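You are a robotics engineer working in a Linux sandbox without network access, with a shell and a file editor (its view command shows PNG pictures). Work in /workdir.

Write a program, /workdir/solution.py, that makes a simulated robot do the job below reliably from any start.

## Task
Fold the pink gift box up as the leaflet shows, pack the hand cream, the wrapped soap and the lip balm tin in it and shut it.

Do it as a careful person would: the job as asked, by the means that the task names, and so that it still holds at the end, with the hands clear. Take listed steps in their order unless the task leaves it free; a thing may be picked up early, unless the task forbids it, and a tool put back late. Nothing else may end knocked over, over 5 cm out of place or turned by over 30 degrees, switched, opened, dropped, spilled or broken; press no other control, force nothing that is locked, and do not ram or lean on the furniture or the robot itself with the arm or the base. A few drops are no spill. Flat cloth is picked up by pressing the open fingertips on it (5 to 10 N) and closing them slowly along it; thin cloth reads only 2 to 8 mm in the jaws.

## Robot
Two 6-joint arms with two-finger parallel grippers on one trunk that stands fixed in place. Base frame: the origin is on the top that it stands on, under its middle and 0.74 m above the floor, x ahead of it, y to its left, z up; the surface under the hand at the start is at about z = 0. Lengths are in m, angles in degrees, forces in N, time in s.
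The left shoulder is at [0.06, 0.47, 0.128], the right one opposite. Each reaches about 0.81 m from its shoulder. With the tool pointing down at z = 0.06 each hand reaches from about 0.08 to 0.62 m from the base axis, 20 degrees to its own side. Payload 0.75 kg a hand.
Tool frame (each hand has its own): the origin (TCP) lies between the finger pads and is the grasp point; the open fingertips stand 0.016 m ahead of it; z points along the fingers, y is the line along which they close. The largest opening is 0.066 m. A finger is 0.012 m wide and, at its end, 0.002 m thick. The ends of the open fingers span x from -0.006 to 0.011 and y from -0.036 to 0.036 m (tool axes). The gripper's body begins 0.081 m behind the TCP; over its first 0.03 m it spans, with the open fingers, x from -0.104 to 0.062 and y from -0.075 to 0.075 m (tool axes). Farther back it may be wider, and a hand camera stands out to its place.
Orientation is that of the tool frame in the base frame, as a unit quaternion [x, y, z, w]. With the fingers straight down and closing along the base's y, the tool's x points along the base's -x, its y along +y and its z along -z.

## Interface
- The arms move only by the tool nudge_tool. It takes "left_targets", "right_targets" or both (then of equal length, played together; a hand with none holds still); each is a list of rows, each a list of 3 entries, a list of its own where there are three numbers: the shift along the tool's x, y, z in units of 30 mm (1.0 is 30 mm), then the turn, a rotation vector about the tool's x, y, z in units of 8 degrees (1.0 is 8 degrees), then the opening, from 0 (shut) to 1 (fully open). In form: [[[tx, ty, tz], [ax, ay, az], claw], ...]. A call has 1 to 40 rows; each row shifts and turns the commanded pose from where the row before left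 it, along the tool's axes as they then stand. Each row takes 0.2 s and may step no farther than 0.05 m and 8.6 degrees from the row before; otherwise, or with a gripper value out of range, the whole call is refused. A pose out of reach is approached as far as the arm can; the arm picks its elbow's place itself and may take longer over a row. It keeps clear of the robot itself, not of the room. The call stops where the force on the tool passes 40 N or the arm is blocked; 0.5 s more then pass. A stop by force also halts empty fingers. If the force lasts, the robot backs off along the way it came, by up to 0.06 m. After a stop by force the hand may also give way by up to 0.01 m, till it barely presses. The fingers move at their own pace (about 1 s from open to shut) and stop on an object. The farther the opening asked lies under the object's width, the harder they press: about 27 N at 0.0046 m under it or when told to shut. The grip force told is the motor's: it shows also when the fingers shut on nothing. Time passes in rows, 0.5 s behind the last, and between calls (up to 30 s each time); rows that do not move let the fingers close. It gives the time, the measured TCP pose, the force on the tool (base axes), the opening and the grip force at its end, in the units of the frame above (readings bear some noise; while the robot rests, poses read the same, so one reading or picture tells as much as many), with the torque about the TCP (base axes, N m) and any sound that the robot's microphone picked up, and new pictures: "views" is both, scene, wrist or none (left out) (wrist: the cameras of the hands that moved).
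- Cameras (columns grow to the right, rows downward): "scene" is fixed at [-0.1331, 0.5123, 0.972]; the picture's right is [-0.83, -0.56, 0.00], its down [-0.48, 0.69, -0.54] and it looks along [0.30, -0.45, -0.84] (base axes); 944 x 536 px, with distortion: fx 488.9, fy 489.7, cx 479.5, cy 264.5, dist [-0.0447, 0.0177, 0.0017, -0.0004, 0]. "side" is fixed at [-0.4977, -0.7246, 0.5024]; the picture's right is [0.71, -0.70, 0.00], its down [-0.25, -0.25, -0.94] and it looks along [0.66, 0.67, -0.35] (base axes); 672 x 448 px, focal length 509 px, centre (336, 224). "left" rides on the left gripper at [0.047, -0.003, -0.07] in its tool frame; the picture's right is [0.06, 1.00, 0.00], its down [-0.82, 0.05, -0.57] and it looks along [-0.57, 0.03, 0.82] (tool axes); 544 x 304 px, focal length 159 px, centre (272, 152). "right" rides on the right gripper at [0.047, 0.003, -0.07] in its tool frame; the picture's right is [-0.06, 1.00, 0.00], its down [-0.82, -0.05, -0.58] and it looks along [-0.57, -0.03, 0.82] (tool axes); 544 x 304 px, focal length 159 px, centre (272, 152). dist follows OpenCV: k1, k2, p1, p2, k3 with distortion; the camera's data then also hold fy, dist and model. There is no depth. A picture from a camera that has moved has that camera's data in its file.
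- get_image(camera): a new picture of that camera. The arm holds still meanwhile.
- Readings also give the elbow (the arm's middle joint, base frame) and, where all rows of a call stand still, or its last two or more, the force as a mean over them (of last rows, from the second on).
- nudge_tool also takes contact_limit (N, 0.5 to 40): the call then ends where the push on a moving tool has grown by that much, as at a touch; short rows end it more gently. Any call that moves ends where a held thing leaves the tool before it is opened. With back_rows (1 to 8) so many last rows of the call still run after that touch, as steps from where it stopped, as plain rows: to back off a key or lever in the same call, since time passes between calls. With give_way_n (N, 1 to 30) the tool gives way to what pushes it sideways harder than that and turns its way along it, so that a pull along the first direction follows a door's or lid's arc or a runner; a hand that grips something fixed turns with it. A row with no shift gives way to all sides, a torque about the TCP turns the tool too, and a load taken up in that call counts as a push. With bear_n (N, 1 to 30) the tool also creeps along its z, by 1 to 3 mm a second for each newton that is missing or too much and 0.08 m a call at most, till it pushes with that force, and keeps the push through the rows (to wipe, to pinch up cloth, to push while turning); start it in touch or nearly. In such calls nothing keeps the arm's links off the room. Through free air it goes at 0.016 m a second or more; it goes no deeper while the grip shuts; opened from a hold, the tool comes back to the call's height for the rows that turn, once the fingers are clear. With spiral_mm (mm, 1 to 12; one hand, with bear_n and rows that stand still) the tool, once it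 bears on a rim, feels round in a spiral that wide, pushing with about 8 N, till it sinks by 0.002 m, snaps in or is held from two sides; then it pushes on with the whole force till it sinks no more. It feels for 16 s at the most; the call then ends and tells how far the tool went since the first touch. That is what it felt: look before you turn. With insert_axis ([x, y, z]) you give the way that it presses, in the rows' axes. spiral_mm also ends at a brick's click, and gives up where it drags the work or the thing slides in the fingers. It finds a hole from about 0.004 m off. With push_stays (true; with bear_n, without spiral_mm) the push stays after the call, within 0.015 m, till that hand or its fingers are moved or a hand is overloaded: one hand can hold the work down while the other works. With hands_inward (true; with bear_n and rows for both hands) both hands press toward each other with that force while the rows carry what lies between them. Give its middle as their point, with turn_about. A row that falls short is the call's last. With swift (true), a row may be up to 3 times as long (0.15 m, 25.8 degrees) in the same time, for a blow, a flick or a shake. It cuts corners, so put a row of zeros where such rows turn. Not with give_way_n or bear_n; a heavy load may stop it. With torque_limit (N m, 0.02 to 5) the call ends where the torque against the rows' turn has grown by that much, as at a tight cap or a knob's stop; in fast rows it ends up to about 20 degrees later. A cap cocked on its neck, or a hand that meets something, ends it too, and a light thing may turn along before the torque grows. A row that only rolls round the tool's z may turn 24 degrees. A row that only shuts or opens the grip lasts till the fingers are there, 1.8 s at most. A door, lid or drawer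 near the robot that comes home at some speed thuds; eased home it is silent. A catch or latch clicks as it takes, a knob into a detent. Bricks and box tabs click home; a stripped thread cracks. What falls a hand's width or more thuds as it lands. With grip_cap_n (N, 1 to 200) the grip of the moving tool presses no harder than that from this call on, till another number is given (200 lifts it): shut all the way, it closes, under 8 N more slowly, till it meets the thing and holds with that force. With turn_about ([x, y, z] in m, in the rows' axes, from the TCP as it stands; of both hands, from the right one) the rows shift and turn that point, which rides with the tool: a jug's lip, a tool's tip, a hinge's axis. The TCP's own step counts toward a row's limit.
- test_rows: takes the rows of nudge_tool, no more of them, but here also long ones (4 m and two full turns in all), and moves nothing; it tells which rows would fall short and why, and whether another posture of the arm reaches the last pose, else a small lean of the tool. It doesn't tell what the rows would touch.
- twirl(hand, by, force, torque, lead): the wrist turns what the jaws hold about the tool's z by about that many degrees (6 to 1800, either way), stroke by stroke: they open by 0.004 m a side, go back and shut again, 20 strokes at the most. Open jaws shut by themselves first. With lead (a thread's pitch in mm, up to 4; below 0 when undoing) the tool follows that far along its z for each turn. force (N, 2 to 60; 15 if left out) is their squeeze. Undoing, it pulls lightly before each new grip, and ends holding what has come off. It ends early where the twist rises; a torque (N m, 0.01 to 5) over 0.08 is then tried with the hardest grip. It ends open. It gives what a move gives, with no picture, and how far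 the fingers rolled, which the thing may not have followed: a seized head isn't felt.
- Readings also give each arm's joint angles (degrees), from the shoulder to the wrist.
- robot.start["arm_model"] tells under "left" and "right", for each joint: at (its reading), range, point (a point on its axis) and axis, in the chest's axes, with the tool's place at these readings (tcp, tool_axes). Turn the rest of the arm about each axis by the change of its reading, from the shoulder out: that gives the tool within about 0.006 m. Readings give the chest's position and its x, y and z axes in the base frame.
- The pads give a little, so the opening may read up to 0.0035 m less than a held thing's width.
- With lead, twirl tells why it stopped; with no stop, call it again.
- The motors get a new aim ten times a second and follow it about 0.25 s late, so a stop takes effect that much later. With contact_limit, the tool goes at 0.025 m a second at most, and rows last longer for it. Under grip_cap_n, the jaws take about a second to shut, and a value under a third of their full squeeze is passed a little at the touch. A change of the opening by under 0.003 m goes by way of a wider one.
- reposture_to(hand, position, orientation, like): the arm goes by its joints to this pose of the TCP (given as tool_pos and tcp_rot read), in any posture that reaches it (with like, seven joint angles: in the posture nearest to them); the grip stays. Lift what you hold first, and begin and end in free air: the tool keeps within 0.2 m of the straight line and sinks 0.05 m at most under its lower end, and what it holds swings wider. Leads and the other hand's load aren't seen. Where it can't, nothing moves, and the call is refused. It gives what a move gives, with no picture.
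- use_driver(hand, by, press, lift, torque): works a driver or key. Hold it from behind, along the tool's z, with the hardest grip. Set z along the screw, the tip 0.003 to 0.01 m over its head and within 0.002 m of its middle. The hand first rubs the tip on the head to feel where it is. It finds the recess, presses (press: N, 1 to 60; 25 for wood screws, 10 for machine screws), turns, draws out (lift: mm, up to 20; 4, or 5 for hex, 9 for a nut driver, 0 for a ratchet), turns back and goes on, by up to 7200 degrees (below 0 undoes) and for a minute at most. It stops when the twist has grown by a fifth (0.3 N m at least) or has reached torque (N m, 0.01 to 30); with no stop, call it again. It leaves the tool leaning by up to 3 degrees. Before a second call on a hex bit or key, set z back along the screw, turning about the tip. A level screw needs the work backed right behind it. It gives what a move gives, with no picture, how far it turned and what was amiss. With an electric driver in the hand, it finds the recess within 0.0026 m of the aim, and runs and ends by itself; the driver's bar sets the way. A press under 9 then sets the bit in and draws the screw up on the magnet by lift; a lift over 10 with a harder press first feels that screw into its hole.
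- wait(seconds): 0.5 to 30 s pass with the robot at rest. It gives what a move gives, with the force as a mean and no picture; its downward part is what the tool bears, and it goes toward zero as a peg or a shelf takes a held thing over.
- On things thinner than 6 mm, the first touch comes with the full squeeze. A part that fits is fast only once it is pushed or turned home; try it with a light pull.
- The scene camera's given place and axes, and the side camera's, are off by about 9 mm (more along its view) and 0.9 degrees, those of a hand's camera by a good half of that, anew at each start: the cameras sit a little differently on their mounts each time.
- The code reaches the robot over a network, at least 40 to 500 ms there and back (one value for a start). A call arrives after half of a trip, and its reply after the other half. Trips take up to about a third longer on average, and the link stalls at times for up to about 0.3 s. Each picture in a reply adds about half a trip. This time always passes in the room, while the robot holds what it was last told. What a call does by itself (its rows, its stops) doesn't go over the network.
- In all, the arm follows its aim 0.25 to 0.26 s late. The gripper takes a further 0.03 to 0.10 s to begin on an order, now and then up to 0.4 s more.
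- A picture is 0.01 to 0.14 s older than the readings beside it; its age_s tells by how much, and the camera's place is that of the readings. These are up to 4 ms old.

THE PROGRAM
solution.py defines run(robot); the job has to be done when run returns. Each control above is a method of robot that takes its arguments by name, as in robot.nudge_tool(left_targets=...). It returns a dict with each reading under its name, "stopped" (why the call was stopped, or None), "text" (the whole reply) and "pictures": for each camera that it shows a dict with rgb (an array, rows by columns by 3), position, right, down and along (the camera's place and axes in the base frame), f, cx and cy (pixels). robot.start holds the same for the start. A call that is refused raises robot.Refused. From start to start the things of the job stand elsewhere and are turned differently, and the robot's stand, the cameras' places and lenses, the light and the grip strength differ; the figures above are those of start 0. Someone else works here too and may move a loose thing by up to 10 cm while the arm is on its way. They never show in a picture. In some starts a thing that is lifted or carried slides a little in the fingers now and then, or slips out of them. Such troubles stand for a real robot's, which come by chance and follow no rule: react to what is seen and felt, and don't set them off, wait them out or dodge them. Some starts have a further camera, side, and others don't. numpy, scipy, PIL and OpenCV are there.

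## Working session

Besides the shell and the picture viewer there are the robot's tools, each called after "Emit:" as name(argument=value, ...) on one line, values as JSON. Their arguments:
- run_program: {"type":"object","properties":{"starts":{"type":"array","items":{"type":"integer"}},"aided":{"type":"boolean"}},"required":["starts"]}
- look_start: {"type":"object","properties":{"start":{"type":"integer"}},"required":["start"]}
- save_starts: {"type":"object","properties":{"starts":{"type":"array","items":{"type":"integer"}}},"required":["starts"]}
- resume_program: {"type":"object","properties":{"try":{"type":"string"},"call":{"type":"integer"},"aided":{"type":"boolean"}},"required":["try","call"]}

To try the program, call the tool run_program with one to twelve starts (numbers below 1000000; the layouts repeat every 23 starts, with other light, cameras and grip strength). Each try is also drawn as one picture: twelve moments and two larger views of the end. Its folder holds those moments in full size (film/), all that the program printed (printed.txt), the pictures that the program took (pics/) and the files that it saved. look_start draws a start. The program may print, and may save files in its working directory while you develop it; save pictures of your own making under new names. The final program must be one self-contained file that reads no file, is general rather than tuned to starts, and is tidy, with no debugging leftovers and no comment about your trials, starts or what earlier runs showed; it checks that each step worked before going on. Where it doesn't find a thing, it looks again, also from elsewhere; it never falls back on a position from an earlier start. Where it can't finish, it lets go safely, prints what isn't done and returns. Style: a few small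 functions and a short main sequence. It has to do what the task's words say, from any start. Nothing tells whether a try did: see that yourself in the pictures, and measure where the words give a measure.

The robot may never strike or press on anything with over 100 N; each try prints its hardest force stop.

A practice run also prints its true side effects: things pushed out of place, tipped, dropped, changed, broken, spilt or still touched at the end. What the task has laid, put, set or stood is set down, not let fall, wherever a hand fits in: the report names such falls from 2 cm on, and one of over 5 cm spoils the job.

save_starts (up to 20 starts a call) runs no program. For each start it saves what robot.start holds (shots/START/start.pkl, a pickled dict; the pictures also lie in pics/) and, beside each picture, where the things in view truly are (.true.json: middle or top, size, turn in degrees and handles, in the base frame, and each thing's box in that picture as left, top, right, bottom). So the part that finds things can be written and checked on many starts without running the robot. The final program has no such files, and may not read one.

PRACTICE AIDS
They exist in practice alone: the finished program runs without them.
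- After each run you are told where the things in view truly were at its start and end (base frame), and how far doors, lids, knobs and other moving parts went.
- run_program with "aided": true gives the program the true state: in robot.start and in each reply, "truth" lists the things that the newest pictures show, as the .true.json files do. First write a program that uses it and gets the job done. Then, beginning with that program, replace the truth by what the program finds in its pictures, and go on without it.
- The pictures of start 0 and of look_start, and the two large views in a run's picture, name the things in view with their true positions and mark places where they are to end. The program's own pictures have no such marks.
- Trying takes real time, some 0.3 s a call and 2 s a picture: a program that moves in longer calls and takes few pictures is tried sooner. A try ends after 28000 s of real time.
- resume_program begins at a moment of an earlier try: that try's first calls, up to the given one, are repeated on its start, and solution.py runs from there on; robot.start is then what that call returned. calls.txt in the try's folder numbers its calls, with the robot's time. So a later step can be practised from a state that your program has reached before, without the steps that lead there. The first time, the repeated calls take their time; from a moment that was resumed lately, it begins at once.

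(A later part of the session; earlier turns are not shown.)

View /workdir/runs/094_start137/film.png

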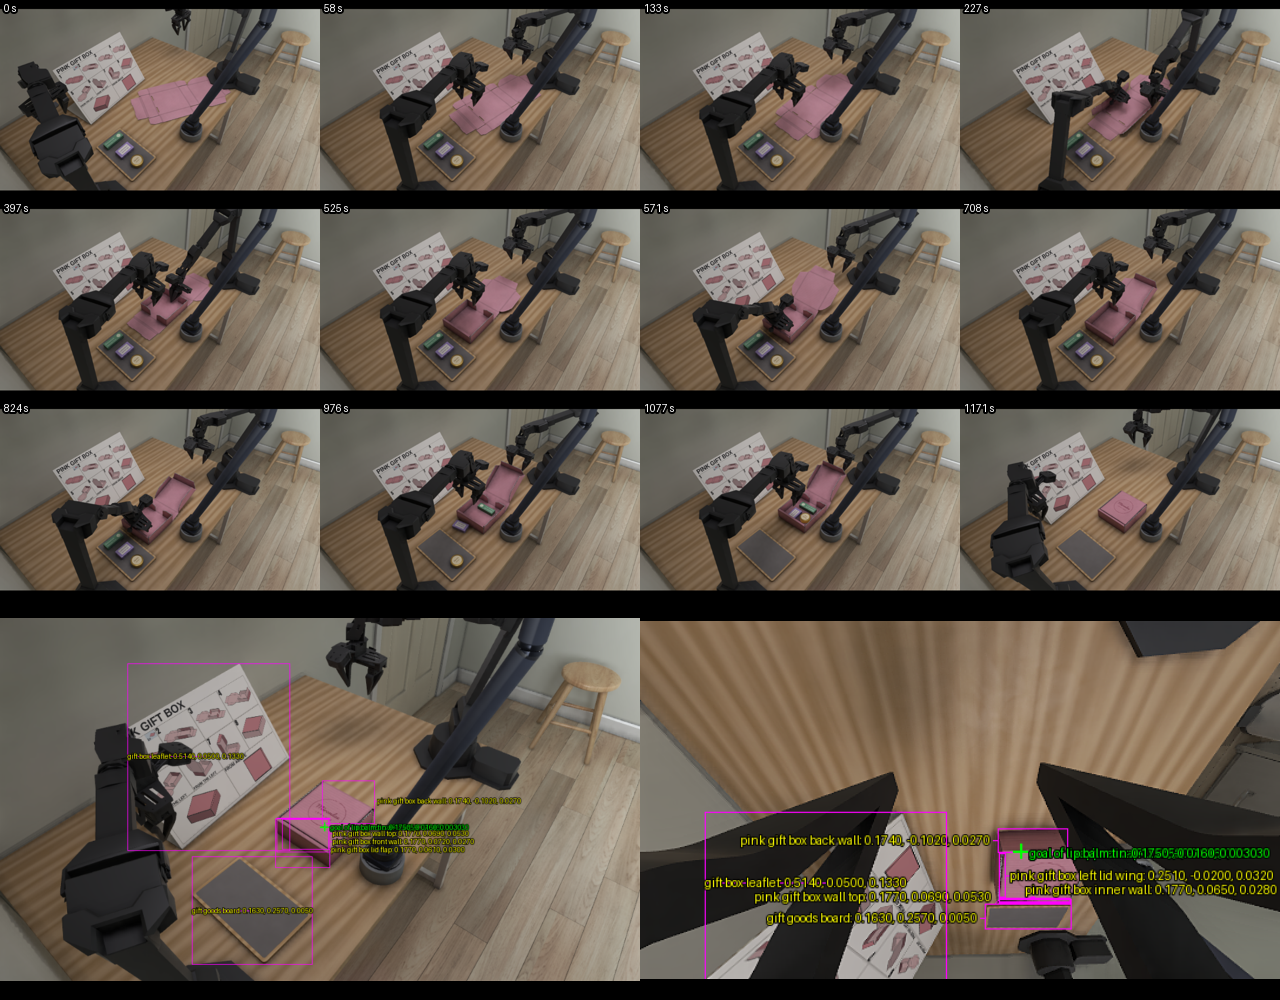

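```bash
cd /workdir; cp solution.py dev/solution_094.py; cp -r src dev/src_094; ls runs/094_start137/pics | wc -l; ls runs/094_start137/film; head -5 runs/094_start137/calls.txt | cut -c1-250; grep -n -i "thud\|left the tool\|stop" runs/094_start13[67]/calls.txt | cut -c1-250 | head
```

```text
286
00_0s.png
01_58s.png
02_133s.png
03_227s.png
04_397s.png
05_525s.png
06_571s.png
07_708s.png
08_824s.png
09_976s.png
10_1077s.png
11_1171s.png
1 0.9 s reposture_to
2 2.0 s reposture_to
3 2.2 s get_image
4 7.2 s nudge_tool
5 7.3 s get_image
```

Emit:
run_program(starts=[146,147,148,149,150,151,152,153,154,155,156])

```text
start 146: the program ran to its end; ended at 973 s after 398 calls; force stops 0; side effects: none; picture: runs/095_start146/film.png
truly, at the start (base frame, m): pink gift box middle [0.159, -0.063, 0.002], turned -169.0 degrees; hand cream middle [0.231, 0.315, 0.019], turned -74.0 degrees; pink gift box inside top [0.159, -0.064, 0.003], turned -169.0 degrees; wrapped soap middle [0.161, 0.295, 0.019], turned -74.0 degrees; lip balm tin middle [0.088, 0.274, 0.019], turned -74.0 degrees; pink gift box lid flap middle [0.22, -0.379, 0.002], turned to 0.0 degrees (shut 90.0, open 0.0); pink gift box left lid wing middle [0.296, -0.263, 0.002], turned to 0.0 degrees (shut 90.0, open 0.0); pink gift box lid middle [0.2, -0.278, 0.002], turned to 0.0 degrees (shut 90.0, open 0.0); gift goods board middle [0.159, 0.294, 0.005], turned -74.0 degrees; pink gift box right lid wing middle [0.106, -0.3, 0.002], turned to 0.0 degrees (shut 90.0, open 0.0); pink gift box left back ear middle [0.285, -0.152, 0.002], turned to 0.0 degrees (shut 90.0, open 0.0); pink gift box back wall middle [0.18, -0.173, 0.002], turned to -0.0 degrees (shut 90.0, open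 0.0); knurled nut middle [0.375, -0.33, -0.22], turned -90.0 degrees
truly, at the end (base frame, m): pink gift box middle [0.18, -0.007, 0.002], turned -180.0 degrees; hand cream middle [0.175, -0.045, 0.013], turned 3.0 degrees; pink gift box inside top [0.18, -0.009, 0.003], turned -180.0 degrees; wrapped soap middle [0.202, 0.017, 0.013], turned 91.0 degrees; lip balm tin middle [0.146, 0.013, 0.013], turned 17.0 degrees; gift goods board middle [0.159, 0.294, 0.005], turned -74.0 degrees; pink gift box left back ear middle [0.233, -0.09, 0.027], turned to 89.4 degrees (shut 90.0, open 0.0); pink gift box left front ear middle [0.232, 0.076, 0.027], turned to 89.6 degrees (shut 90.0, open 0.0); pink gift box back wall middle [0.18, -0.095, 0.027], turned to 87.6 degrees (shut 90.0, open 0.0); pink gift box wall top middle [0.179, 0.076, 0.053], turned to 85.0 degrees (shut 90.0, open 0.0); pink gift box front wall middle [0.179, 0.08, 0.027], turned to 89.5 degrees (shut 90.0, open 0.0); pink gift box inner wall middle [0.179, 0.073, 0.028], turned to 94.2 degrees (shut 90.0, open 0.0); pink gift box lid flap middle [0.18, 0.068, 0.031], turned to 87.2 degrees (shut 90.0, open 0.0); pink gift box right back ear middle [0.127, -0.091, 0.027], turned to 89.8 degrees (shut 90.0, open 0.0); gift box leaflet middle [0.505, 0.035, 0.133], turned -94.0 degrees; pink gift box left lid wing middle [0.254, -0.011, 0.033], turned to 97.0 degrees (shut 90.0, open 0.0)
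truly, parts that move: pink gift box lid flap turns from 90 (shut) to 0 (open) degrees: 0 at the start, 0 to 137.9 on the way, 87.2 at the end; pink gift box left lid wing turns from 90 (shut) to 0 (open) degrees: 0 at the start, 0 to 162.9 on the way, 97 at the end; pink gift box lid turns from 90 (shut) to 0 (open) degrees: 0 at the start, -3 to 92.5 on the way, 92.5 at the end; pink gift box right lid wing turns from 90 (shut) to 0 (open) degrees: 0 at the start, 0 to 156.8 on the way, 93.4 at the end; pink gift box left back ear turns from 90 (shut) to 0 (open) degrees: 0 at the start, -28.8 to 150.9 on the way, 89.4 at the end; pink gift box back wall turns from 90 (shut) to 0 (open) degrees: -0 at the start, -0.5 to 90.5 on the way, 87.6 at the end; pink gift box front wall turns from 90 (shut) to 0 (open) degrees: -0 at the start, -0.1 to 90 on the way, 89.5 at the end; pink gift box wall top turns from 90 (shut) to 0 (open) degrees: -0 at the start, -0.5 to 96.8 on the way, 85 at the end
The box is folded, packed and shut.

start 147: the program ran to its end; ended at 1376 s after 621 calls; force stops 0; side effects: none; picture: runs/095_start147/film.png
truly, at the start (base frame, m): pink gift box middle [0.186, -0.088, 0.002], turned 176.0 degrees; hand cream middle [0.251, 0.284, 0.019], turned -96.0 degrees; pink gift box inside top [0.186, -0.09, 0.003], turned 176.0 degrees; wrapped soap middle [0.179, 0.292, 0.019], turned -96.0 degrees; lip balm tin middle [0.103, 0.301, 0.019], turned -96.0 degrees; pink gift box left lid wing middle [0.265, -0.317, 0.002], turned to 0.0 degrees (shut 90.0, open 0.0); gift goods board middle [0.177, 0.292, 0.005], turned -96.0 degrees; pink gift box lid flap middle [0.161, -0.409, 0.002], turned to 0.0 degrees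 (shut 90.0, open 0.0); pink gift box lid middle [0.169, -0.307, 0.002], turned to 0.0 degrees (shut 90.0, open 0.0); pink gift box left back ear middle [0.284, -0.208, 0.002], turned to 0.0 degrees (shut 90.0, open 0.0); pink gift box back wall middle [0.177, -0.2, 0.002], turned to -0.0 degrees (shut 90.0, open 0.0); pink gift box inner wall middle [0.199, 0.081, 0.002], turned to -0.0 degrees (shut 90.0, open 0.0); pink gift box right lid wing middle [0.072, -0.302, 0.002], turned to 0.0 degrees (shut 90.0, open 0.0); pink gift box wall top middle [0.197, 0.053, 0.002], turned to -0.0 degrees (shut 90.0, open 0.0); gift box leaflet middle [0.449, -0.055, 0.133], turned -94.0 degrees; pink gift box left side middle [0.293, -0.096, 0.002], turned to -0.0 degrees (shut 90.0, open 0.0)
truly, at the end (base frame, m): pink gift box middle [0.184, -0.006, 0.002], turned -179.0 degrees; hand cream middle [0.182, 0.134, 0.01], turned -3.0 degrees; pink gift box inside top [0.184, -0.008, 0.003], turned -179.0 degrees; wrapped soap middle [0.179, 0.292, 0.019], turned -96.0 degrees; lip balm tin middle [0.103, 0.301, 0.019], turned -96.0 degrees; pink gift box lid flap middle [0.187, -0.245, 0.158], turned to 79.8 degrees (shut 90.0, open 0.0); pink gift box wall top middle [0.183, 0.077, 0.053], turned to 83.2 degrees (shut 90.0, open 0.0); pink gift box lid middle [0.186, -0.194, 0.087], turned to -0.2 degrees (shut 90.0, open 0.0); pink gift box left front ear middle [0.236, 0.078, 0.028], turned to 89.6 degrees (shut 90.0, open 0.0); pink gift box front wall middle [0.183, 0.081, 0.027], turned to 89.5 degrees (shut 90.0, open 0.0); pink gift box inner wall middle [0.183, 0.074, 0.028], turned to 95.9 degrees (shut 90.0, open 0.0); pink gift box right lid wing middle [0.11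, -0.184, 0.105], turned to 93.4 degrees (shut 90.0, open 0.0); pink gift box left lid wing middle [0.261, -0.183, 0.105], turned to 95.1 degrees (shut 90.0, open 0.0); pink gift box right front ear middle [0.131, 0.077, 0.027], turned to 89.6 degrees (shut 90.0, open 0.0); pink gift box left side middle [0.266, -0.005, 0.027], turned to 88.9 degrees (shut 90.0, open 0.0); gift goods board middle [0.177, 0.292, 0.005], turned -96.0 degrees
truly, parts that move: pink gift box left lid wing turns from 90 (shut) to 0 (open) degrees: 0 at the start, 0 to 159.6 on the way, 95.1 at the end; pink gift box lid flap turns from 90 (shut) to 0 (open) degrees: 0 at the start, 0 to 134.7 on the way, 79.8 at the end; pink gift box lid turns from 90 (shut) to 0 (open) degrees: 0 at the start, -3 to 13.2 on the way, -0.2 at the end; pink gift box left back ear turns from 90 (shut) to 0 (open) degrees: 0 at the start, -27.9 to 153.1 on the way, 90 at the end; pink gift box back wall turns from 90 (shut) to 0 (open) degrees: -0 at the start, -0.6 to 90.5 on the way, 40.4 at the end; pink gift box inner wall turns from 90 (shut) to 0 (open) degrees: -0 at the start, -0.3 to 108.8 on the way, 95.9 at the end; pink gift box right lid wing turns from 90 (shut) to 0 (open) degrees: 0 at the start, 0 to 156.6 on the way, 93.4 at the end; pink gift box wall top turns from 90 (shut) to 0 (open) degrees: -0 at the start, -0 to 97.1 on the way, 83.2 at the end
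Trying to pack the hand cream: it is not in the box
Trying to pack the hand cream: it is not in view
Trying to pack the hand cream: it is not in view
Trying to pack the hand cream: it is not in view
Trying to pack the hand cream: it is not in view
Trying to pack the hand cream: it is not in view
Trying to pack the hand cream: it is not in view
Trying to pack the hand cream: it is not in view
Trying to pack the hand cream: it is not in view
Trying to pack the hand cream: it is not in view
Not done: pack the hand cream; pack the soap; pack the lip balm; shut the box; take the hands away

start 148: the program ran to its end; ended at 1117 s after 417 calls; force stops 0; side effects: none; picture: runs/095_start148/film.png
truly, at the start (base frame, m): pink gift box middle [0.172, -0.056, 0.002], turned 168.0 degrees; hand cream middle [0.217, 0.3, 0.019], turned -79.0 degrees; pink gift box inside top [0.172, -0.058, 0.003], turned 168.0 degrees; wrapped soap middle [0.145, 0.286, 0.019], turned -79.0 degrees; lip balm tin middle [0.07, 0.272, 0.019], turned -79.0 degrees; pink gift box left lid wing middle [0.223, -0.294, 0.002], turned to 0.0 degrees (shut 90.0, open 0.0); pink gift box lid flap middle [0.108, -0.372, 0.002], turned to 0.0 degrees (shut 90.0, open 0.0); gift goods board middle [0.143, 0.286, 0.005], turned -79.0 degrees; pink gift box left back ear middle [0.255, -0.187, 0.002], turned to 0.0 degrees (shut 90.0, open 0.0); pink gift box lid middle [0.128, -0.271, 0.002], turned to 0.0 degrees (shut 90.0, open 0.0); gift box leaflet middle [0.474, -0.083, 0.133], turned -76.0 degrees; pink gift box back wall middle [0.15, -0.166, 0.002], turned to -0.0 degrees (shut 90.0, open 0.0)
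truly, at the end (base frame, m): pink gift box middle [0.177, -0.007, 0.002], turned 179.0 degrees; hand cream middle [0.172, -0.044, 0.013], turned -1.0 degrees; pink gift box inside top [0.177, -0.008, 0.003], turned 179.0 degrees; wrapped soap middle [0.199, 0.019, 0.013], turned 89.0 degrees; lip balm tin middle [0.145, 0.015, 0.013], turned 10.0 degrees; gift goods board middle [0.143, 0.286, 0.005], turned -79.0 degrees; pink gift box left back ear middle [0.228, -0.091, 0.027], turned to 89.5 degrees (shut 90.0, open 0.0); gift box leaflet middle [0.474, -0.083, 0.133], turned -76.0 degrees; pink gift box left front ear middle [0.231, 0.076, 0.027], turned to 89.6 degrees (shut 90.0, open 0.0); pink gift box back wall middle [0.175, -0.094, 0.027], turned to 87.6 degrees (shut 90.0, open 0.0); pink gift box wall top middle [0.178, 0.077, 0.053], turned to 82.2 degrees (shut 90.0, open 0.0); pink gift box front wall middle [0.178, 0.08, 0.027], turned to 89.5 degrees (shut 90.0, open 0.0); pink gift box inner wall middle [0.178, 0.073, 0.028], turned to 96.9 degrees (shut 90.0, open 0.0); pink gift box lid flap middle [0.178, 0.069, 0.029], turned to 86.4 degrees (shut 90.0, open 0.0); pink gift box right back ear middle [0.122, -0.089, 0.027], turned to 89.7 degrees (shut 90.0, open 0.0); pink gift box right front ear middle [0.126, 0.078, 0.027], turned to 89.6 degrees (shut 90.0, open 0.0)
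truly, parts that move: pink gift box left lid wing turns from 90 (shut) to 0 (open) degrees: 0 at the start, 0 to 160.7 on the way, 95.7 at the end; pink gift box lid flap turns from 90 (shut) to 0 (open) degrees: 0 at the start, 0 to 132.5 on the way, 86.4 at the end; pink gift box left back ear turns from 90 (shut) to 0 (open) degrees: 0 at the start, -27.9 to 152.5 on the way, 89.5 at the end; pink gift box lid turns from 90 (shut) to 0 (open) degrees: 0 at the start, -2.9 to 93.8 on the way, 93.4 at the end; pink gift box back wall turns from 90 (shut) to 0 (open) degrees: -0 at the start, -0.2 to 90.5 on the way, 87.6 at the end; pink gift box front wall turns from 90 (shut) to 0 (open) degrees: -0 at the start, -0.1 to 90.5 on the way, 89.5 at the end; pink gift box wall top turns from 90 (shut) to 0 (open) degrees: -0 at the start, -0 to 96.7 on the way, 82.2 at the end; pink gift box inner wall turns from 90 (shut) to 0 (open) degrees: -0 at the start, -0.2 to 110 on the way, 96.9 at the end
The box is folded, packed and shut.

start 149: the program ran to its end; ended at 976 s after 405 calls; force stops 0; side effects: none; picture: runs/095_start149/film.png
truly, at the start (base frame, m): pink gift box middle [0.218, -0.044, 0.002], turned 31.0 degrees; hand cream middle [0.043, -0.266, 0.019], turned 75.0 degrees; pink gift box inside top [0.217, -0.042, 0.003], turned 31.0 degrees; wrapped soap middle [0.114, -0.284, 0.019], turned 75.0 degrees; lip balm tin middle [0.187, -0.303, 0.019], turned 75.0 degrees; pink gift box right side middle [0.31, 0.011, 0.002], turned to -0.0 degrees (shut 90.0, open 0.0); pink gift box right front ear middle [0.367, -0.086, 0.002], turned to -0.0 degrees (shut 90.0, open 0.0); pink gift box right back ear middle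 [0.253, 0.107, 0.002], turned to 0.0 degrees (shut 90.0, open 0.0); pink gift box front wall middle [0.275, -0.14, 0.002], turned to -0.0 degrees (shut 90.0, open 0.0); pink gift box back wall middle [0.161, 0.053, 0.002], turned to -0.0 degrees (shut 90.0, open 0.0); pink gift box wall top middle [0.289, -0.165, 0.002], turned to -0.0 degrees (shut 90.0, open 0.0); pink gift box inner wall middle [0.304, -0.19, 0.002], turned to -0.0 degrees (shut 90.0, open 0.0); pink gift box left side middle [0.125, -0.098, 0.002], turned to -0.0 degrees (shut 90.0, open 0.0); pink gift box left front ear middle [0.183, -0.195, 0.002], turned to -0.0 degrees (shut 90.0, open 0.0); pink gift box left back ear middle [0.069, -0.002, 0.002], turned to 0.0 degrees (shut 90.0, open 0.0); pink gift box right lid wing middle [0.188, 0.197, 0.002], turned to 0.0 degrees (shut 90.0, open 0.0)
truly, at the end (base frame, m): pink gift box middle [0.187, 0.008, 0.002], turned 0.0 degrees; hand cream middle [0.183, 0.046, 0.013], turned -1.0 degrees; pink gift box inside top [0.187, 0.01, 0.003], turned 0.0 degrees; wrapped soap middle [0.209, -0.016, 0.013], turned -90.0 degrees; lip balm tin middle [0.153, -0.012, 0.013], turned -15.0 degrees; gift goods board middle [0.116, -0.285, 0.005], turned 75.0 degrees; pink gift box right back ear middle [0.24, 0.092, 0.027], turned to 89.4 degrees (shut 90.0, open 0.0); pink gift box back wall middle [0.187, 0.096, 0.027], turned to 87.5 degrees (shut 90.0, open 0.0); pink gift box right front ear middle [0.24, -0.075, 0.027], turned to 89.6 degrees (shut 90.0, open 0.0); pink gift box wall top middle [0.188, -0.075, 0.053], turned to 80.8 degrees (shut 90.0, open 0.0); pink gift box front wall middle [0.188, -0.078, 0.027], turned to 89.5 degrees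 (shut 90.0, open 0.0); pink gift box inner wall middle [0.188, -0.071, 0.028], turned to 98.3 degrees (shut 90.0, open 0.0); pink gift box lid flap middle [0.188, -0.067, 0.034], turned to 88.0 degrees (shut 90.0, open 0.0); pink gift box left back ear middle [0.134, 0.092, 0.027], turned to 89.5 degrees (shut 90.0, open 0.0); pink gift box right lid wing middle [0.262, 0.012, 0.034], turned to 97.2 degrees (shut 90.0, open 0.0); pink gift box left front ear middle [0.135, -0.075, 0.027], turned to 89.6 degrees (shut 90.0, open 0.0)
truly, parts that move: pink gift box right side turns from 90 (shut) to 0 (open) degrees: -0 at the start, -0 to 149 on the way, 89.6 at the end; pink gift box right front ear turns from 90 (shut) to 0 (open) degrees: -0 at the start, -37.4 to 153.1 on the way, 89.6 at the end; pink gift box right back ear turns from 90 (shut) to 0 (open) degrees: 0 at the start, -37.3 to 151.8 on the way, 89.4 at the end; pink gift box front wall turns from 90 (shut) to 0 (open) degrees: -0 at the start, -0.1 to 90 on the way, 89.5 at the end; pink gift box back wall turns from 90 (shut) to 0 (open) degrees: -0 at the start, -0.8 to 90.5 on the way, 87.5 at the end; pink gift box wall top turns from 90 (shut) to 0 (open) degrees: -0 at the start, -0.6 to 96.2 on the way, 80.8 at the end; pink gift box inner wall turns from 90 (shut) to 0 (open) degrees: -0 at the start, -0.3 to 109.8 on the way, 98.3 at the end; pink gift box left side turns from 90 (shut) to 0 (open) degrees: -0 at the start, -0 to 159.7 on the way, 89.6 at the end
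The box is folded, packed and shut.

start 150: the program ran to its end; ended at 1026 s after 438 calls; force stops 0; side effects: none; picture: runs/095_start150/film.png
truly, at the start (base frame, m): pink gift box middle [0.192, 0.053, 0.002], turned -29.0 degrees; hand cream middle [0.092, -0.276, 0.019], turned 79.0 degrees; pink gift box inside top [0.193, 0.055, 0.003], turned -29.0 degrees; wrapped soap middle [0.164, -0.29, 0.019], turned 79.0 degrees; lip balm tin middle [0.239, -0.304, 0.019], turned 79.0 degrees; pink gift box right side middle [0.286, 0.002, 0.002], turned to 0.0 degrees (shut 90.0, open 0.0); pink gift box right front ear middle [0.232, -0.097, 0.002], turned to -0.0 degrees (shut 90.0, open 0.0); pink gift box right back ear middle [0.34, 0.1, 0.002], turned to 0.0 degrees (shut 90.0, open 0.0); pink gift box front wall middle [0.138, -0.045, 0.002], turned to -0.0 degrees (shut 90.0, open 0.0); pink gift box wall top middle [0.124, -0.071, 0.002], turned to -0.0 degrees (shut 90.0, open 0.0); pink gift box back wall middle [0.246, 0.152, 0.002], turned to -0.0 degrees (shut 90.0, open 0.0); pink gift box inner wall middle [0.111, -0.096, 0.002], turned to -0.0 degrees (shut 90.0, open 0.0); pink gift box left side middle [0.098, 0.105, 0.002], turned to -0.0 degrees (shut 90.0, open 0.0); pink gift box left front ear middle [0.044, 0.006, 0.002], turned to -0.0 degrees (shut 90.0, open 0.0); pink gift box right lid wing middle [0.384, 0.202, 0.002], turned to 0.0 degrees (shut 90.0, open 0.0); pink gift box left back ear middle [0.152, 0.203, 0.002], turned to 0.0 degrees (shut 90.0, open 0.0)
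truly, at the end (base frame, m): pink gift box middle [0.177, 0.008, 0.002], turned -1.0 degrees; hand cream middle [0.174, 0.043, 0.013], turned 0.0 degrees; pink gift box inside top [0.177, 0.01, 0.003], turned -1.0 degrees; wrapped soap middle [0.203, -0.019, 0.013], turned -91.0 degrees; lip balm tin middle [0.146, -0.013, 0.013], turned -10.0 degrees; gift goods board middle [0.166, -0.29, 0.005], turned 79.0 degrees; pink gift box right back ear middle [0.231, 0.09, 0.027], turned to 90.3 degrees (shut 90.0, open 0.0); pink gift box right front ear middle [0.228, -0.076, 0.027], turned to 89.6 degrees (shut 90.0, open 0.0); pink gift box back wall middle [0.178, 0.096, 0.027], turned to 87.6 degrees (shut 90.0, open 0.0); pink gift box wall top middle [0.176, -0.075, 0.053], turned to 82.8 degrees (shut 90.0, open 0.0); pink gift box front wall middle [0.176, -0.079, 0.027], turned to 89.5 degrees (shut 90.0, open 0.0); pink gift box inner wall middle [0.176, -0.072, 0.028], turned to 96.3 degrees (shut 90.0, open 0.0); pink gift box lid flap middle [0.176, -0.067, 0.031], turned to 87.3 degrees (shut 90.0, open 0.0); pink gift box left back ear middle [0.125, 0.092, 0.027], turned to 90.6 degrees (shut 90.0, open 0.0); pink gift box left front ear middle [0.124, -0.075, 0.027], turned to 89.6 degrees (shut 90.0, open 0.0); pink gift box right lid wing middle [0.252, 0.011, 0.033], turned to 96.5 degrees (shut 90.0, open 0.0)
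truly, parts that move: pink gift box right side turns from 90 (shut) to 0 (open) degrees: 0 at the start, 0 to 149.6 on the way, 89.6 at the end; pink gift box right front ear turns from 90 (shut) to 0 (open) degrees: -0 at the start, -39.8 to 152.7 on the way, 89.6 at the end; pink gift box right back ear turns from 90 (shut) to 0 (open) degrees: 0 at the start, -39.8 to 153.4 on the way, 90.3 at the end; pink gift box front wall turns from 90 (shut) to 0 (open) degrees: -0 at the start, -0.1 to 90.5 on the way, 89.5 at the end; pink gift box wall top turns from 90 (shut) to 0 (open) degrees: -0 at the start, -0 to 96.2 on the way, 82.8 at the end; pink gift box back wall turns from 90 (shut) to 0 (open) degrees: -0 at the start, -0.1 to 90.5 on the way, 87.6 at the end; pink gift box inner wall turns from 90 (shut) to 0 (open) degrees: -0 at the start, -0.2 to 109.6 on the way, 96.3 at the end; pink gift box left side turns from 90 (shut) to 0 (open) degrees: -0 at the start, -0 to 159.2 on the way, 89.6 at the end
The box is folded, packed and shut.

start 151: the program ran to its end; ended at 1067 s after 405 calls; force stops 0; side effects: none; picture: runs/095_start151/film.png
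truly, at the start (base frame, m): pink gift box middle [0.189, -0.046, 0.002], turned 149.0 degrees; hand cream middle [0.217, 0.286, 0.019], turned -88.0 degrees; pink gift box inside top [0.188, -0.048, 0.003], turned 149.0 degrees; wrapped soap middle [0.144, 0.283, 0.019], turned -88.0 degrees; lip balm tin middle [0.068, 0.28, 0.019], turned -88.0 degrees; pink gift box left lid wing middle [0.156, -0.287, 0.002], turned to 0.0 degrees (shut 90.0, open 0.0); pink gift box left back ear middle [0.222, -0.197, 0.002], turned to 0.0 degrees (shut 90.0, open 0.0); gift goods board middle [0.142, 0.283, 0.005], turned -88.0 degrees; pink gift box left side middle [0.28, -0.102, 0.002], turned to -0.0 degrees (shut 90.0, open 0.0); pink gift box lid middle [0.075, -0.233, 0.002], turned to 0.0 degrees (shut 90.0, open 0.0)
truly, at the end (base frame, m): pink gift box middle [0.181, -0.004, 0.002], turned 180.0 degrees; hand cream middle [0.177, -0.041, 0.013], turned 1.0 degrees; pink gift box inside top [0.181, -0.006, 0.003], turned 180.0 degrees; wrapped soap middle [0.202, 0.022, 0.013], turned 89.0 degrees; lip balm tin middle [0.15, 0.019, 0.013], turned 1.0 degrees; gift goods board middle [0.142, 0.283, 0.005], turned -88.0 degrees; pink gift box left back ear middle [0.233, -0.088, 0.027], turned to 90.2 degrees (shut 90.0, open 0.0); pink gift box left front ear middle [0.234, 0.079, 0.027], turned to 89.6 degrees (shut 90.0, open 0.0); pink gift box wall top middle [0.181, 0.08, 0.053], turned to 82.6 degrees (shut 90.0, open 0.0); pink gift box back wall middle [0.18, -0.092, 0.027], turned to 87.6 degrees (shut 90.0, open 0.0); pink gift box front wall middle [0.181, 0.083, 0.027], turned to 89.5 degrees (shut 90.0, open 0.0); pink gift box inner wall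 middle [0.181, 0.076, 0.028], turned to 96.5 degrees (shut 90.0, open 0.0); pink gift box lid flap middle [0.181, 0.071, 0.031], turned to 87.0 degrees (shut 90.0, open 0.0); pink gift box right back ear middle [0.127, -0.087, 0.027], turned to 90.2 degrees (shut 90.0, open 0.0); pink gift box right front ear middle [0.129, 0.08, 0.027], turned to 89.6 degrees (shut 90.0, open 0.0); gift box leaflet middle [0.499, 0.036, 0.133], turned -87.0 degrees
truly, parts that move: pink gift box left lid wing turns from 90 (shut) to 0 (open) degrees: 0 at the start, 0 to 161.1 on the way, 95.8 at the end; pink gift box left back ear turns from 90 (shut) to 0 (open) degrees: 0 at the start, -38.5 to 154.1 on the way, 90.2 at the end; pink gift box left side turns from 90 (shut) to 0 (open) degrees: -0 at the start, -0 to 149.3 on the way, 89.6 at the end; pink gift box lid turns from 90 (shut) to 0 (open) degrees: 0 at the start, -3 to 93.1 on the way, 92.7 at the end; pink gift box right front ear turns from 90 (shut) to 0 (open) degrees: -0 at the start, -73.9 to 152.4 on the way, 89.6 at the end; pink gift box front wall turns from 90 (shut) to 0 (open) degrees: -0 at the start, -0.1 to 89.9 on the way, 89.5 at the end; pink gift box wall top turns from 90 (shut) to 0 (open) degrees: -0 at the start, -0 to 96.5 on the way, 82.6 at the end; pink gift box inner wall turns from 90 (shut) to 0 (open) degrees: -0 at the start, -0.3 to 108.9 on the way, 96.5 at the end
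The box is folded, packed and shut.

start 152: the program ran to its end; ended at 1094 s after 481 calls; force stops 0; side effects: none; picture: runs/095_start152/film.png
truly, at the start (base frame, m): pink gift box middle [0.198, -0.108, 0.002], turned -147.0 degrees; hand cream middle [0.211, 0.255, 0.019], turned -102.0 degrees; pink gift box inside top [0.199, -0.109, 0.003], turned -147.0 degrees; wrapped soap middle [0.139, 0.271, 0.019], turned -102.0 degrees; lip balm tin middle [0.065, 0.287, 0.019], turned -102.0 degrees; pink gift box left side middle [0.288, -0.049, 0.002], turned to -0.0 degrees (shut 90.0, open 0.0); pink gift box left front ear middle [0.226, 0.045, 0.002], turned to -0.0 degrees (shut 90.0, open 0.0); gift box leaflet middle [0.516, -0.031, 0.133], turned -85.0 degrees; pink gift box front wall middle [0.136, -0.014, 0.002], turned to -0.0 degrees (shut 90.0, open 0.0); pink gift box left back ear middle [0.349, -0.142, 0.002], turned to 0.0 degrees (shut 90.0, open 0.0); pink gift box wall top middle [0.121, 0.01, 0.002], turned to -0.0 degrees (shut 90.0, open 0.0); pink gift box inner wall middle [0.105, 0.034, 0.002], turned to -0.0 degrees (shut 90.0, open 0.0); pink gift box back wall middle [0.26, -0.201, 0.002], turned to -0.0 degrees (shut 90.0, open 0.0); pink gift box right side middle [0.109, -0.166, 0.002], turned to -0.0 degrees (shut 90.0, open 0.0); pink gift box right front ear middle [0.047, -0.072, 0.002], turned to -0.0 degrees (shut 90.0, open 0.0); pink gift box left lid wing middle [0.401, -0.24, 0.002], turned to 0.0 degrees (shut 90.0, open 0.0)
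truly, at the end (base frame, m): pink gift box middle [0.183, -0.007, 0.002], turned -180.0 degrees; hand cream middle [0.182, -0.044, 0.013], turned 2.0 degrees; pink gift box inside top [0.183, -0.008, 0.003], turned -180.0 degrees; wrapped soap middle [0.208, 0.019, 0.013], turned 90.0 degrees; lip balm tin middle [0.154, 0.015, 0.013], turned -13.0 degrees; gift goods board middle [0.138, 0.271, 0.005], turned -102.0 degrees; pink gift box left back ear middle [0.236, -0.09, 0.027], turned to 89.7 degrees (shut 90.0, open 0.0); pink gift box left front ear middle [0.235, 0.077, 0.027], turned to 89.6 degrees (shut 90.0, open 0.0); pink gift box back wall middle [0.183, -0.094, 0.027], turned to 87.6 degrees (shut 90.0, open 0.0); pink gift box wall top middle [0.183, 0.077, 0.053], turned to 83.3 degrees (shut 90.0, open 0.0); pink gift box front wall middle [0.183, 0.08, 0.027], turned to 89.5 degrees (shut 90.0, open 0.0); pink gift box inner wall middle [0.183, 0.073, 0.028], turned to 95.8 degrees (shut 90.0, open 0.0); pink gift box lid flap middle [0.183, 0.069, 0.032], turned to 87.4 degrees (shut 90.0, open 0.0); pink gift box left lid wing middle [0.258, -0.01, 0.033], turned to 97.6 degrees (shut 90.0, open 0.0); pink gift box right front ear middle [0.131, 0.077, 0.027], turned to 89.6 degrees (shut 90.0, open 0.0); gift box leaflet middle [0.516, -0.031, 0.133], turned -85.0 degrees
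truly, parts that move: pink gift box left side turns from 90 (shut) to 0 (open) degrees: -0 at the start, -0 to 153.6 on the way, 89.8 at the end; pink gift box left front ear turns from 90 (shut) to 0 (open) degrees: -0 at the start, -54.4 to 153.1 on the way, 89.6 at the end; pink gift box front wall turns from 90 (shut) to 0 (open) degrees: -0 at the start, -0 to 90.4 on the way, 89.5 at the end; pink gift box left back ear turns from 90 (shut) to 0 (open) degrees: 0 at the start, -54.4 to 151.4 on the way, 89.7 at the end; pink gift box wall top turns from 90 (shut) to 0 (open) degrees: -0 at the start, -0 to 97.2 on the way, 83.3 at the end; pink gift box inner wall turns from 90 (shut) to 0 (open) degrees: -0 at the start, -0.4 to 110 on the way, 95.8 at the end; pink gift box back wall turns from 90 (shut) to 0 (open) degrees: -0 at the start, -0.5 to 90.5 on the way, 87.6 at the end; pink gift box right side turns from 90 (shut) to 0 (open) degrees: -0 at the start, -0 to 159.4 on the way, 89.6 at the end
Trying to fold up the far side: the fingers slip off the left side
Trying to pack the soap: it is not in the hand
Trying to pack the lip balm: it is not in the hand
The box is folded, packed and shut.

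start 153: the program ran to its end; ended at 996 s after 407 calls; force stops 0; side effects: none; picture: runs/095_start153/film.png
truly, at the start (base frame, m): pink gift box middle [0.195, -0.005, 0.002], turned 179.0 degrees; hand cream middle [0.201, 0.315, 0.019], turned -70.0 degrees; pink gift box inside top [0.195, -0.007, 0.003], turned 179.0 degrees; wrapped soap middle [0.133, 0.29, 0.019], turned -70.0 degrees; lip balm tin middle [0.061, 0.265, 0.019], turned -70.0 degrees; pink gift box left side middle [0.302, -0.008, 0.002], turned to -0.0 degrees (shut 90.0, open 0.0); pink gift box left front ear middle [0.305, 0.105, 0.002], turned to -0.0 degrees (shut 90.0, open 0.0); pink gift box left back ear middle [0.299, -0.119, 0.002], turned to 0.0 degrees (shut 90.0, open 0.0); gift box leaflet middle [0.477, -0.098, 0.133], turned -92.0 degrees; pink gift box front wall middle [0.198, 0.107, 0.002], turned to -0.0 degrees (shut 90.0, open 0.0); pink gift box back wall middle [0.192, -0.117, 0.002], turned to -0.0 degrees (shut 90.0, open 0.0); pink gift box wall top middle [0.198, 0.136, 0.002], turned to -0.0 degrees (shut 90.0, open 0.0); pink gift box inner wall middle [0.199, 0.165, 0.002], turned to -0.0 degrees (shut 90.0, open 0.0); pink gift box right side middle [0.088, -0.002, 0.002], turned to -0.0 degrees (shut 90.0, open 0.0); pink gift box right front ear middle [0.091, 0.11, 0.002], turned to -0.0 degrees (shut 90.0, open 0.0); pink gift box left lid wing middle [0.286, -0.23, 0.002], turned to 0.0 degrees (shut 90.0, open 0.0)
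truly, at the end (base frame, m): pink gift box middle [0.181, -0.007, 0.002], turned 180.0 degrees; hand cream middle [0.177, -0.045, 0.013], turned 0.0 degrees; pink gift box inside top [0.181, -0.009, 0.003], turned 180.0 degrees; wrapped soap middle [0.205, 0.02, 0.013], turned 89.0 degrees; lip balm tin middle [0.151, 0.015, 0.013], turned 19.0 degrees; gift goods board middle [0.131, 0.29, 0.005], turned -70.0 degrees; gift box leaflet middle [0.477, -0.098, 0.133], turned -92.0 degrees; pink gift box left back ear middle [0.233, -0.091, 0.027], turned to 89.8 degrees (shut 90.0, open 0.0); pink gift box left front ear middle [0.234, 0.076, 0.027], turned to 89.6 degrees (shut 90.0, open 0.0); pink gift box back wall middle [0.18, -0.095, 0.027], turned to 87.6 degrees (shut 90.0, open 0.0); pink gift box wall top middle [0.181, 0.076, 0.053], turned to 82.8 degrees (shut 90.0, open 0.0); pink gift box front wall middle [0.181, 0.08, 0.027], turned to 89.5 degrees (shut 90.0, open 0.0); pink gift box inner wall middle [0.181, 0.072, 0.028], turned to 96.4 degrees (shut 90.0, open 0.0); pink gift box lid flap middle [0.181, 0.068, 0.032], turned to 87.3 degrees (shut 90.0, open 0.0); pink gift box right back ear middle [0.127, -0.09, 0.027], turned to 89.7 degrees (shut 90.0, open 0.0); pink gift box right front ear middle [0.129, 0.077, 0.027], turned to 89.6 degrees (shut 90.0, open 0.0)
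truly, parts that move: pink gift box left side turns from 90 (shut) to 0 (open) degrees: -0 at the start, -0 to 148 on the way, 89.6 at the end; pink gift box left front ear turns from 90 (shut) to 0 (open) degrees: -0 at the start, -33.3 to 152.9 on the way, 89.6 at the end; pink gift box left back ear turns from 90 (shut) to 0 (open) degrees: 0 at the start, -33.3 to 153.1 on the way, 89.8 at the end; pink gift box front wall turns from 90 (shut) to 0 (open) degrees: -0 at the start, -0.1 to 90.4 on the way, 89.5 at the end; pink gift box back wall turns from 90 (shut) to 0 (open) degrees: -0 at the start, -0.3 to 90.5 on the way, 87.6 at the end; pink gift box wall top turns from 90 (shut) to 0 (open) degrees: -0 at the start, -0 to 96.9 on the way, 82.8 at the end; pink gift box inner wall turns from 90 (shut) to 0 (open) degrees: -0 at the start, -0.2 to 110.4 on the way, 96.4 at the end; pink gift box right side turns from 90 (shut) to 0 (open) degrees: -0 at the start, -0 to 158.5 on the way, 89.7 at the end
The box is folded, packed and shut.

start 154: the program ran to its end; ended at 1056 s after 398 calls; force stops 0; side effects: none; picture: runs/095_start154/film.png
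truly, at the start (base frame, m): pink gift box middle [0.181, -0.027, 0.002], turned -161.0 degrees; hand cream middle [0.244, 0.267, 0.019], turned -104.0 degrees; pink gift box inside top [0.181, -0.029, 0.003], turned -161.0 degrees; wrapped soap middle [0.173, 0.284, 0.019], turned -104.0 degrees; lip balm tin middle [0.099, 0.302, 0.019], turned -104.0 degrees; pink gift box left side middle [0.282, 0.008, 0.002], turned to -0.0 degrees (shut 90.0, open 0.0); gift box leaflet middle [0.456, -0.056, 0.133], turned -81.0 degrees; pink gift box left back ear middle [0.319, -0.097, 0.002], turned to 0.0 degrees (shut 90.0, open 0.0); pink gift box left front ear middle [0.245, 0.114, 0.002], turned to -0.0 degrees (shut 90.0, open 0.0); pink gift box back wall middle [0.218, -0.133, 0.002], turned to -0.0 degrees (shut 90.0, open 0.0); pink gift box front wall middle [0.144, 0.079, 0.002], turned to -0.0 degrees (shut 90.0, open 0.0); pink gift box wall top middle [0.134, 0.106, 0.002], turned to -0.0 degrees (shut 90.0, open 0.0); gift goods board middle [0.171, 0.285, 0.005], turned -104.0 degrees; pink gift box inner wall middle [0.125, 0.133, 0.002], turned to -0.0 degrees (shut 90.0, open 0.0); pink gift box right side middle [0.08, -0.062, 0.002], turned to -0.0 degrees (shut 90.0, open 0.0); pink gift box left lid wing middle [0.346, -0.205, 0.002], turned to 0.0 degrees (shut 90.0, open 0.0)
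truly, at the end (base frame, m): pink gift box middle [0.177, -0.008, 0.002], turned -179.0 degrees; hand cream middle [0.174, -0.047, 0.013], turned 1.0 degrees; pink gift box inside top [0.177, -0.01, 0.003], turned -179.0 degrees; wrapped soap middle [0.201, 0.02, 0.013], turned 91.0 degrees; lip balm tin middle [0.145, 0.014, 0.013], turned -13.0 degrees; gift goods board middle [0.171, 0.285, 0.005], turned -104.0 degrees; pink gift box left back ear middle [0.231, -0.091, 0.027], turned to 89.5 degrees (shut 90.0, open 0.0); pink gift box back wall middle [0.178, -0.096, 0.027], turned to 87.6 degrees (shut 90.0, open 0.0); gift box leaflet middle [0.456, -0.056, 0.133], turned -81.0 degrees; pink gift box left front ear middle [0.229, 0.076, 0.027], turned to 89.6 degrees (shut 90.0, open 0.0); pink gift box wall top middle [0.176, 0.076, 0.053], turned to 82.3 degrees (shut 90.0, open 0.0); pink gift box front wall middle [0.176, 0.079, 0.027], turned to 89.5 degrees (shut 90.0, open 0.0); pink gift box inner wall middle [0.176, 0.072, 0.028], turned to 96.8 degrees (shut 90.0, open 0.0); pink gift box lid flap middle [0.176, 0.067, 0.028], turned to 86.1 degrees (shut 90.0, open 0.0); pink gift box right back ear middle [0.125, -0.092, 0.027], turned to 89.5 degrees (shut 90.0, open 0.0); pink gift box left lid wing middle [0.252, -0.011, 0.031], turned to 95.8 degrees (shut 90.0, open 0.0)
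truly, parts that move: pink gift box left side turns from 90 (shut) to 0 (open) degrees: -0 at the start, -0 to 147.9 on the way, 89.6 at the end; pink gift box left back ear turns from 90 (shut) to 0 (open) degrees: 0 at the start, -32.5 to 152.6 on the way, 89.5 at the end; pink gift box left front ear turns from 90 (shut) to 0 (open) degrees: -0 at the start, -32.6 to 151.2 on the way, 89.6 at the end; pink gift box back wall turns from 90 (shut) to 0 (open) degrees: -0 at the start, -0.7 to 90.5 on the way, 87.6 at the end; pink gift box front wall turns from 90 (shut) to 0 (open) degrees: -0 at the start, -0.1 to 90.2 on the way, 89.5 at the end; pink gift box wall top turns from 90 (shut) to 0 (open) degrees: -0 at the start, -0 to 96.9 on the way, 82.3 at the end; pink gift box inner wall turns from 90 (shut) to 0 (open) degrees: -0 at the start, -0.2 to 108.8 on the way, 96.8 at the end; pink gift box right side turns from 90 (shut) to 0 (open) degrees: -0 at the start, -0 to 160.1 on the way, 89.6 at the end
The box is folded, packed and shut.

start 155: the program ran to its end; ended at 1102 s after 434 calls; force stops 0; side effects: none; picture: runs/095_start155/film.png
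truly, at the start (base frame, m): pink gift box middle [0.218, -0.023, 0.002], turned -155.0 degrees; hand cream middle [0.241, 0.297, 0.019], turned -90.0 degrees; pink gift box inside top [0.219, -0.024, 0.003], turned -155.0 degrees; wrapped soap middle [0.168, 0.297, 0.019], turned -90.0 degrees; lip balm tin middle [0.092, 0.297, 0.019], turned -90.0 degrees; pink gift box lid flap middle [0.354, -0.314, 0.002], turned to 0.0 degrees (shut 90.0, open 0.0); gift goods board middle [0.166, 0.297, 0.005], turned -90.0 degrees; pink gift box lid middle [0.311, -0.221, 0.002], turned to 0.0 degrees (shut 90.0, open 0.0); pink gift box right lid wing middle [0.225, -0.265, 0.002], turned to 0.0 degrees (shut 90.0, open 0.0); pink gift box left lid wing middle [0.4, -0.183, 0.002], turned to 0.0 degrees (shut 90.0, open 0.0); pink gift box left front ear middle [0.267, 0.125, 0.002], turned to -0.0 degrees (shut 90.0, open 0.0); pink gift box inner wall middle [0.146, 0.131, 0.002], turned to -0.0 degrees (shut 90.0, open 0.0); pink gift box back wall middle [0.266, -0.124, 0.002], turned to -0.0 degrees (shut 90.0, open 0.0); pink gift box wall top middle [0.158, 0.105, 0.002], turned to -0.0 degrees (shut 90.0, open 0.0); pink gift box right back ear middle [0.169, -0.169, 0.002], turned to 0.0 degrees (shut 90.0, open 0.0); pink gift box front wall middle [0.17, 0.079, 0.002], turned to -0.0 degrees (shut 90.0, open 0.0)
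truly, at the end (base frame, m): pink gift box middle [0.178, -0.012, 0.002], turned 179.0 degrees; hand cream middle [0.174, -0.049, 0.013], turned -2.0 degrees; pink gift box inside top [0.178, -0.014, 0.003], turned 179.0 degrees; wrapped soap middle [0.202, 0.012, 0.013], turned 88.0 degrees; lip balm tin middle [0.147, 0.009, 0.013], turned 0.0 degrees; gift goods board middle [0.166, 0.297, 0.005], turned -90.0 degrees; pink gift box left back ear middle [0.229, -0.097, 0.027], turned to 89.6 degrees (shut 90.0, open 0.0); pink gift box left front ear middle [0.232, 0.07, 0.027], turned to 89.6 degrees (shut 90.0, open 0.0); pink gift box back wall middle [0.176, -0.1, 0.027], turned to 87.5 degrees (shut 90.0, open 0.0); pink gift box wall top middle [0.18, 0.071, 0.053], turned to 85.3 degrees (shut 90.0, open 0.0); pink gift box front wall middle [0.18, 0.075, 0.027], turned to 89.5 degrees (shut 90.0, open 0.0); pink gift box inner wall middle [0.18, 0.067, 0.028], turned to 93.9 degrees (shut 90.0, open 0.0); pink gift box lid flap middle [0.18, 0.063, 0.032], turned to 87.4 degrees (shut 90.0, open 0.0); pink gift box right back ear middle [0.123, -0.094, 0.027], turned to 89.7 degrees (shut 90.0, open 0.0); pink gift box right front ear middle [0.128, 0.073, 0.027], turned to 89.6 degrees (shut 90.0, open 0.0); pink gift box left lid wing middle [0.253, -0.018, 0.033], turned to 96.0 degrees (shut 90.0, open 0.0)
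truly, parts that move: pink gift box lid flap turns from 90 (shut) to 0 (open) degrees: 0 at the start, 0 to 136.9 on the way, 87.4 at the end; pink gift box lid turns from 90 (shut) to 0 (open) degrees: 0 at the start, -2.9 to 93.2 on the way, 92.3 at the end; pink gift box right lid wing turns from 90 (shut) to 0 (open) degrees: 0 at the start, 0 to 157.3 on the way, 93.6 at the end; pink gift box left lid wing turns from 90 (shut) to 0 (open) degrees: 0 at the start, 0 to 161.6 on the way, 96 at the end; pink gift box left front ear turns from 90 (shut) to 0 (open) degrees: -0 at the start, -48.7 to 152.6 on the way, 89.6 at the end; pink gift box inner wall turns from 90 (shut) to 0 (open) degrees: -0 at the start, -0.2 to 109.7 on the way, 93.9 at the end; pink gift box back wall turns from 90 (shut) to 0 (open) degrees: -0 at the start, -0.4 to 90.5 on the way, 87.5 at the end; pink gift box wall top turns from 90 (shut) to 0 (open) degrees: -0 at the start, -0 to 97 on the way, 85.3 at the end
Trying to fold up the far side: the fingers slip off the left side
The box is folded, packed and shut.

start 156: the program ran to its end; ended at 993 s after 393 calls; force stops 0; side effects: none; picture: runs/095_start156/film.png
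truly, at the start (base frame, m): pink gift box middle [0.157, 0.016, 0.002], turned 12.0 degrees; hand cream middle [0.062, -0.272, 0.019], turned 74.0 degrees; pink gift box inside top [0.157, 0.018, 0.003], turned 12.0 degrees; wrapped soap middle [0.132, -0.292, 0.019], turned 74.0 degrees; lip balm tin middle [0.205, -0.313, 0.019], turned 74.0 degrees; gift goods board middle [0.134, -0.293, 0.005], turned 74.0 degrees; pink gift box inner wall middle [0.191, -0.15, 0.002], turned to -0.0 degrees (shut 90.0, open 0.0); pink gift box wall top middle [0.186, -0.122, 0.002], turned to -0.0 degrees (shut 90.0, open 0.0); pink gift box front wall middle [0.18, -0.094, 0.002], turned to -0.0 degrees (shut 90.0, open 0.0); pink gift box right front ear middle [0.285, -0.072, 0.002], turned to -0.0 degrees (shut 90.0, open 0.0); pink gift box right lid wing middle [0.207, 0.254, 0.002], turned to 0.0 degrees (shut 90.0, open 0.0); pink gift box left front ear middle [0.075, -0.116, 0.002], turned to -0.0 degrees (shut 90.0, open 0.0); pink gift box lid flap middle [0.092, 0.331, 0.002], turned to 0.0 degrees (shut 90.0, open 0.0); pink gift box right back ear middle [0.239, 0.147, 0.002], turned to 0.0 degrees (shut 90.0, open 0.0); pink gift box lid middle [0.113, 0.231, 0.002], turned to 0.0 degrees (shut 90.0, open 0.0)
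truly, at the end (base frame, m): pink gift box middle [0.177, 0.005, 0.002], turned 1.0 degrees; hand cream middle [0.175, 0.043, 0.013], turned -2.0 degrees; pink gift box inside top [0.177, 0.007, 0.003], turned 1.0 degrees; wrapped soap middle [0.201, -0.021, 0.013], turned -89.0 degrees; lip balm tin middle [0.145, -0.018, 0.013], turned -16.0 degrees; gift goods board middle [0.134, -0.293, 0.005], turned 74.0 degrees; pink gift box right back ear middle [0.229, 0.089, 0.027], turned to 90.5 degrees (shut 90.0, open 0.0); pink gift box right front ear middle [0.23, -0.078, 0.027], turned to 89.6 degrees (shut 90.0, open 0.0); pink gift box wall top middle [0.178, -0.078, 0.053], turned to 83.6 degrees (shut 90.0, open 0.0); pink gift box back wall middle [0.176, 0.093, 0.027], turned to 87.6 degrees (shut 90.0, open 0.0); pink gift box front wall middle [0.178, -0.082, 0.027], turned to 89.5 degrees (shut 90.0, open 0.0); pink gift box inner wall middle [0.178, -0.074, 0.028], turned to 95.6 degrees (shut 90.0, open 0.0); pink gift box lid flap middle [0.178, -0.07, 0.031], turned to 87.0 degrees (shut 90.0, open 0.0); pink gift box left back ear middle [0.123, 0.088, 0.027], turned to 90.3 degrees (shut 90.0, open 0.0); pink gift box left front ear middle [0.125, -0.079, 0.027], turned to 89.6 degrees (shut 90.0, open 0.0); pink gift box right lid wing middle [0.252, 0.01, 0.032], turned to 94.1 degrees (shut 90.0, open 0.0)
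truly, parts that move: pink gift box inner wall turns from 90 (shut) to 0 (open) degrees: -0 at the start, -0.3 to 109.2 on the way, 95.6 at the end; pink gift box wall top turns from 90 (shut) to 0 (open) degrees: -0 at the start, -0 to 97 on the way, 83.6 at the end; pink gift box front wall turns from 90 (shut) to 0 (open) degrees: -0 at the start, -0.1 to 89.9 on the way, 89.5 at the end; pink gift box right front ear turns from 90 (shut) to 0 (open) degrees: -0 at the start, -34.6 to 152.7 on the way, 89.6 at the end; pink gift box right lid wing turns from 90 (shut) to 0 (open) degrees: 0 at the start, 0 to 158 on the way, 94.1 at the end; pink gift box left front ear turns from 90 (shut) to 0 (open) degrees: -0 at the start, -75.4 to 152.1 on the way, 89.6 at the end; pink gift box lid flap turns from 90 (shut) to 0 (open) degrees: 0 at the start, 0 to 132.4 on the way, 87 at the end; pink gift box right back ear turns from 90 (shut) to 0 (open) degrees: 0 at the start, -34.5 to 154.8 on the way, 90.5 at the end
The box is folded, packed and shut.
```

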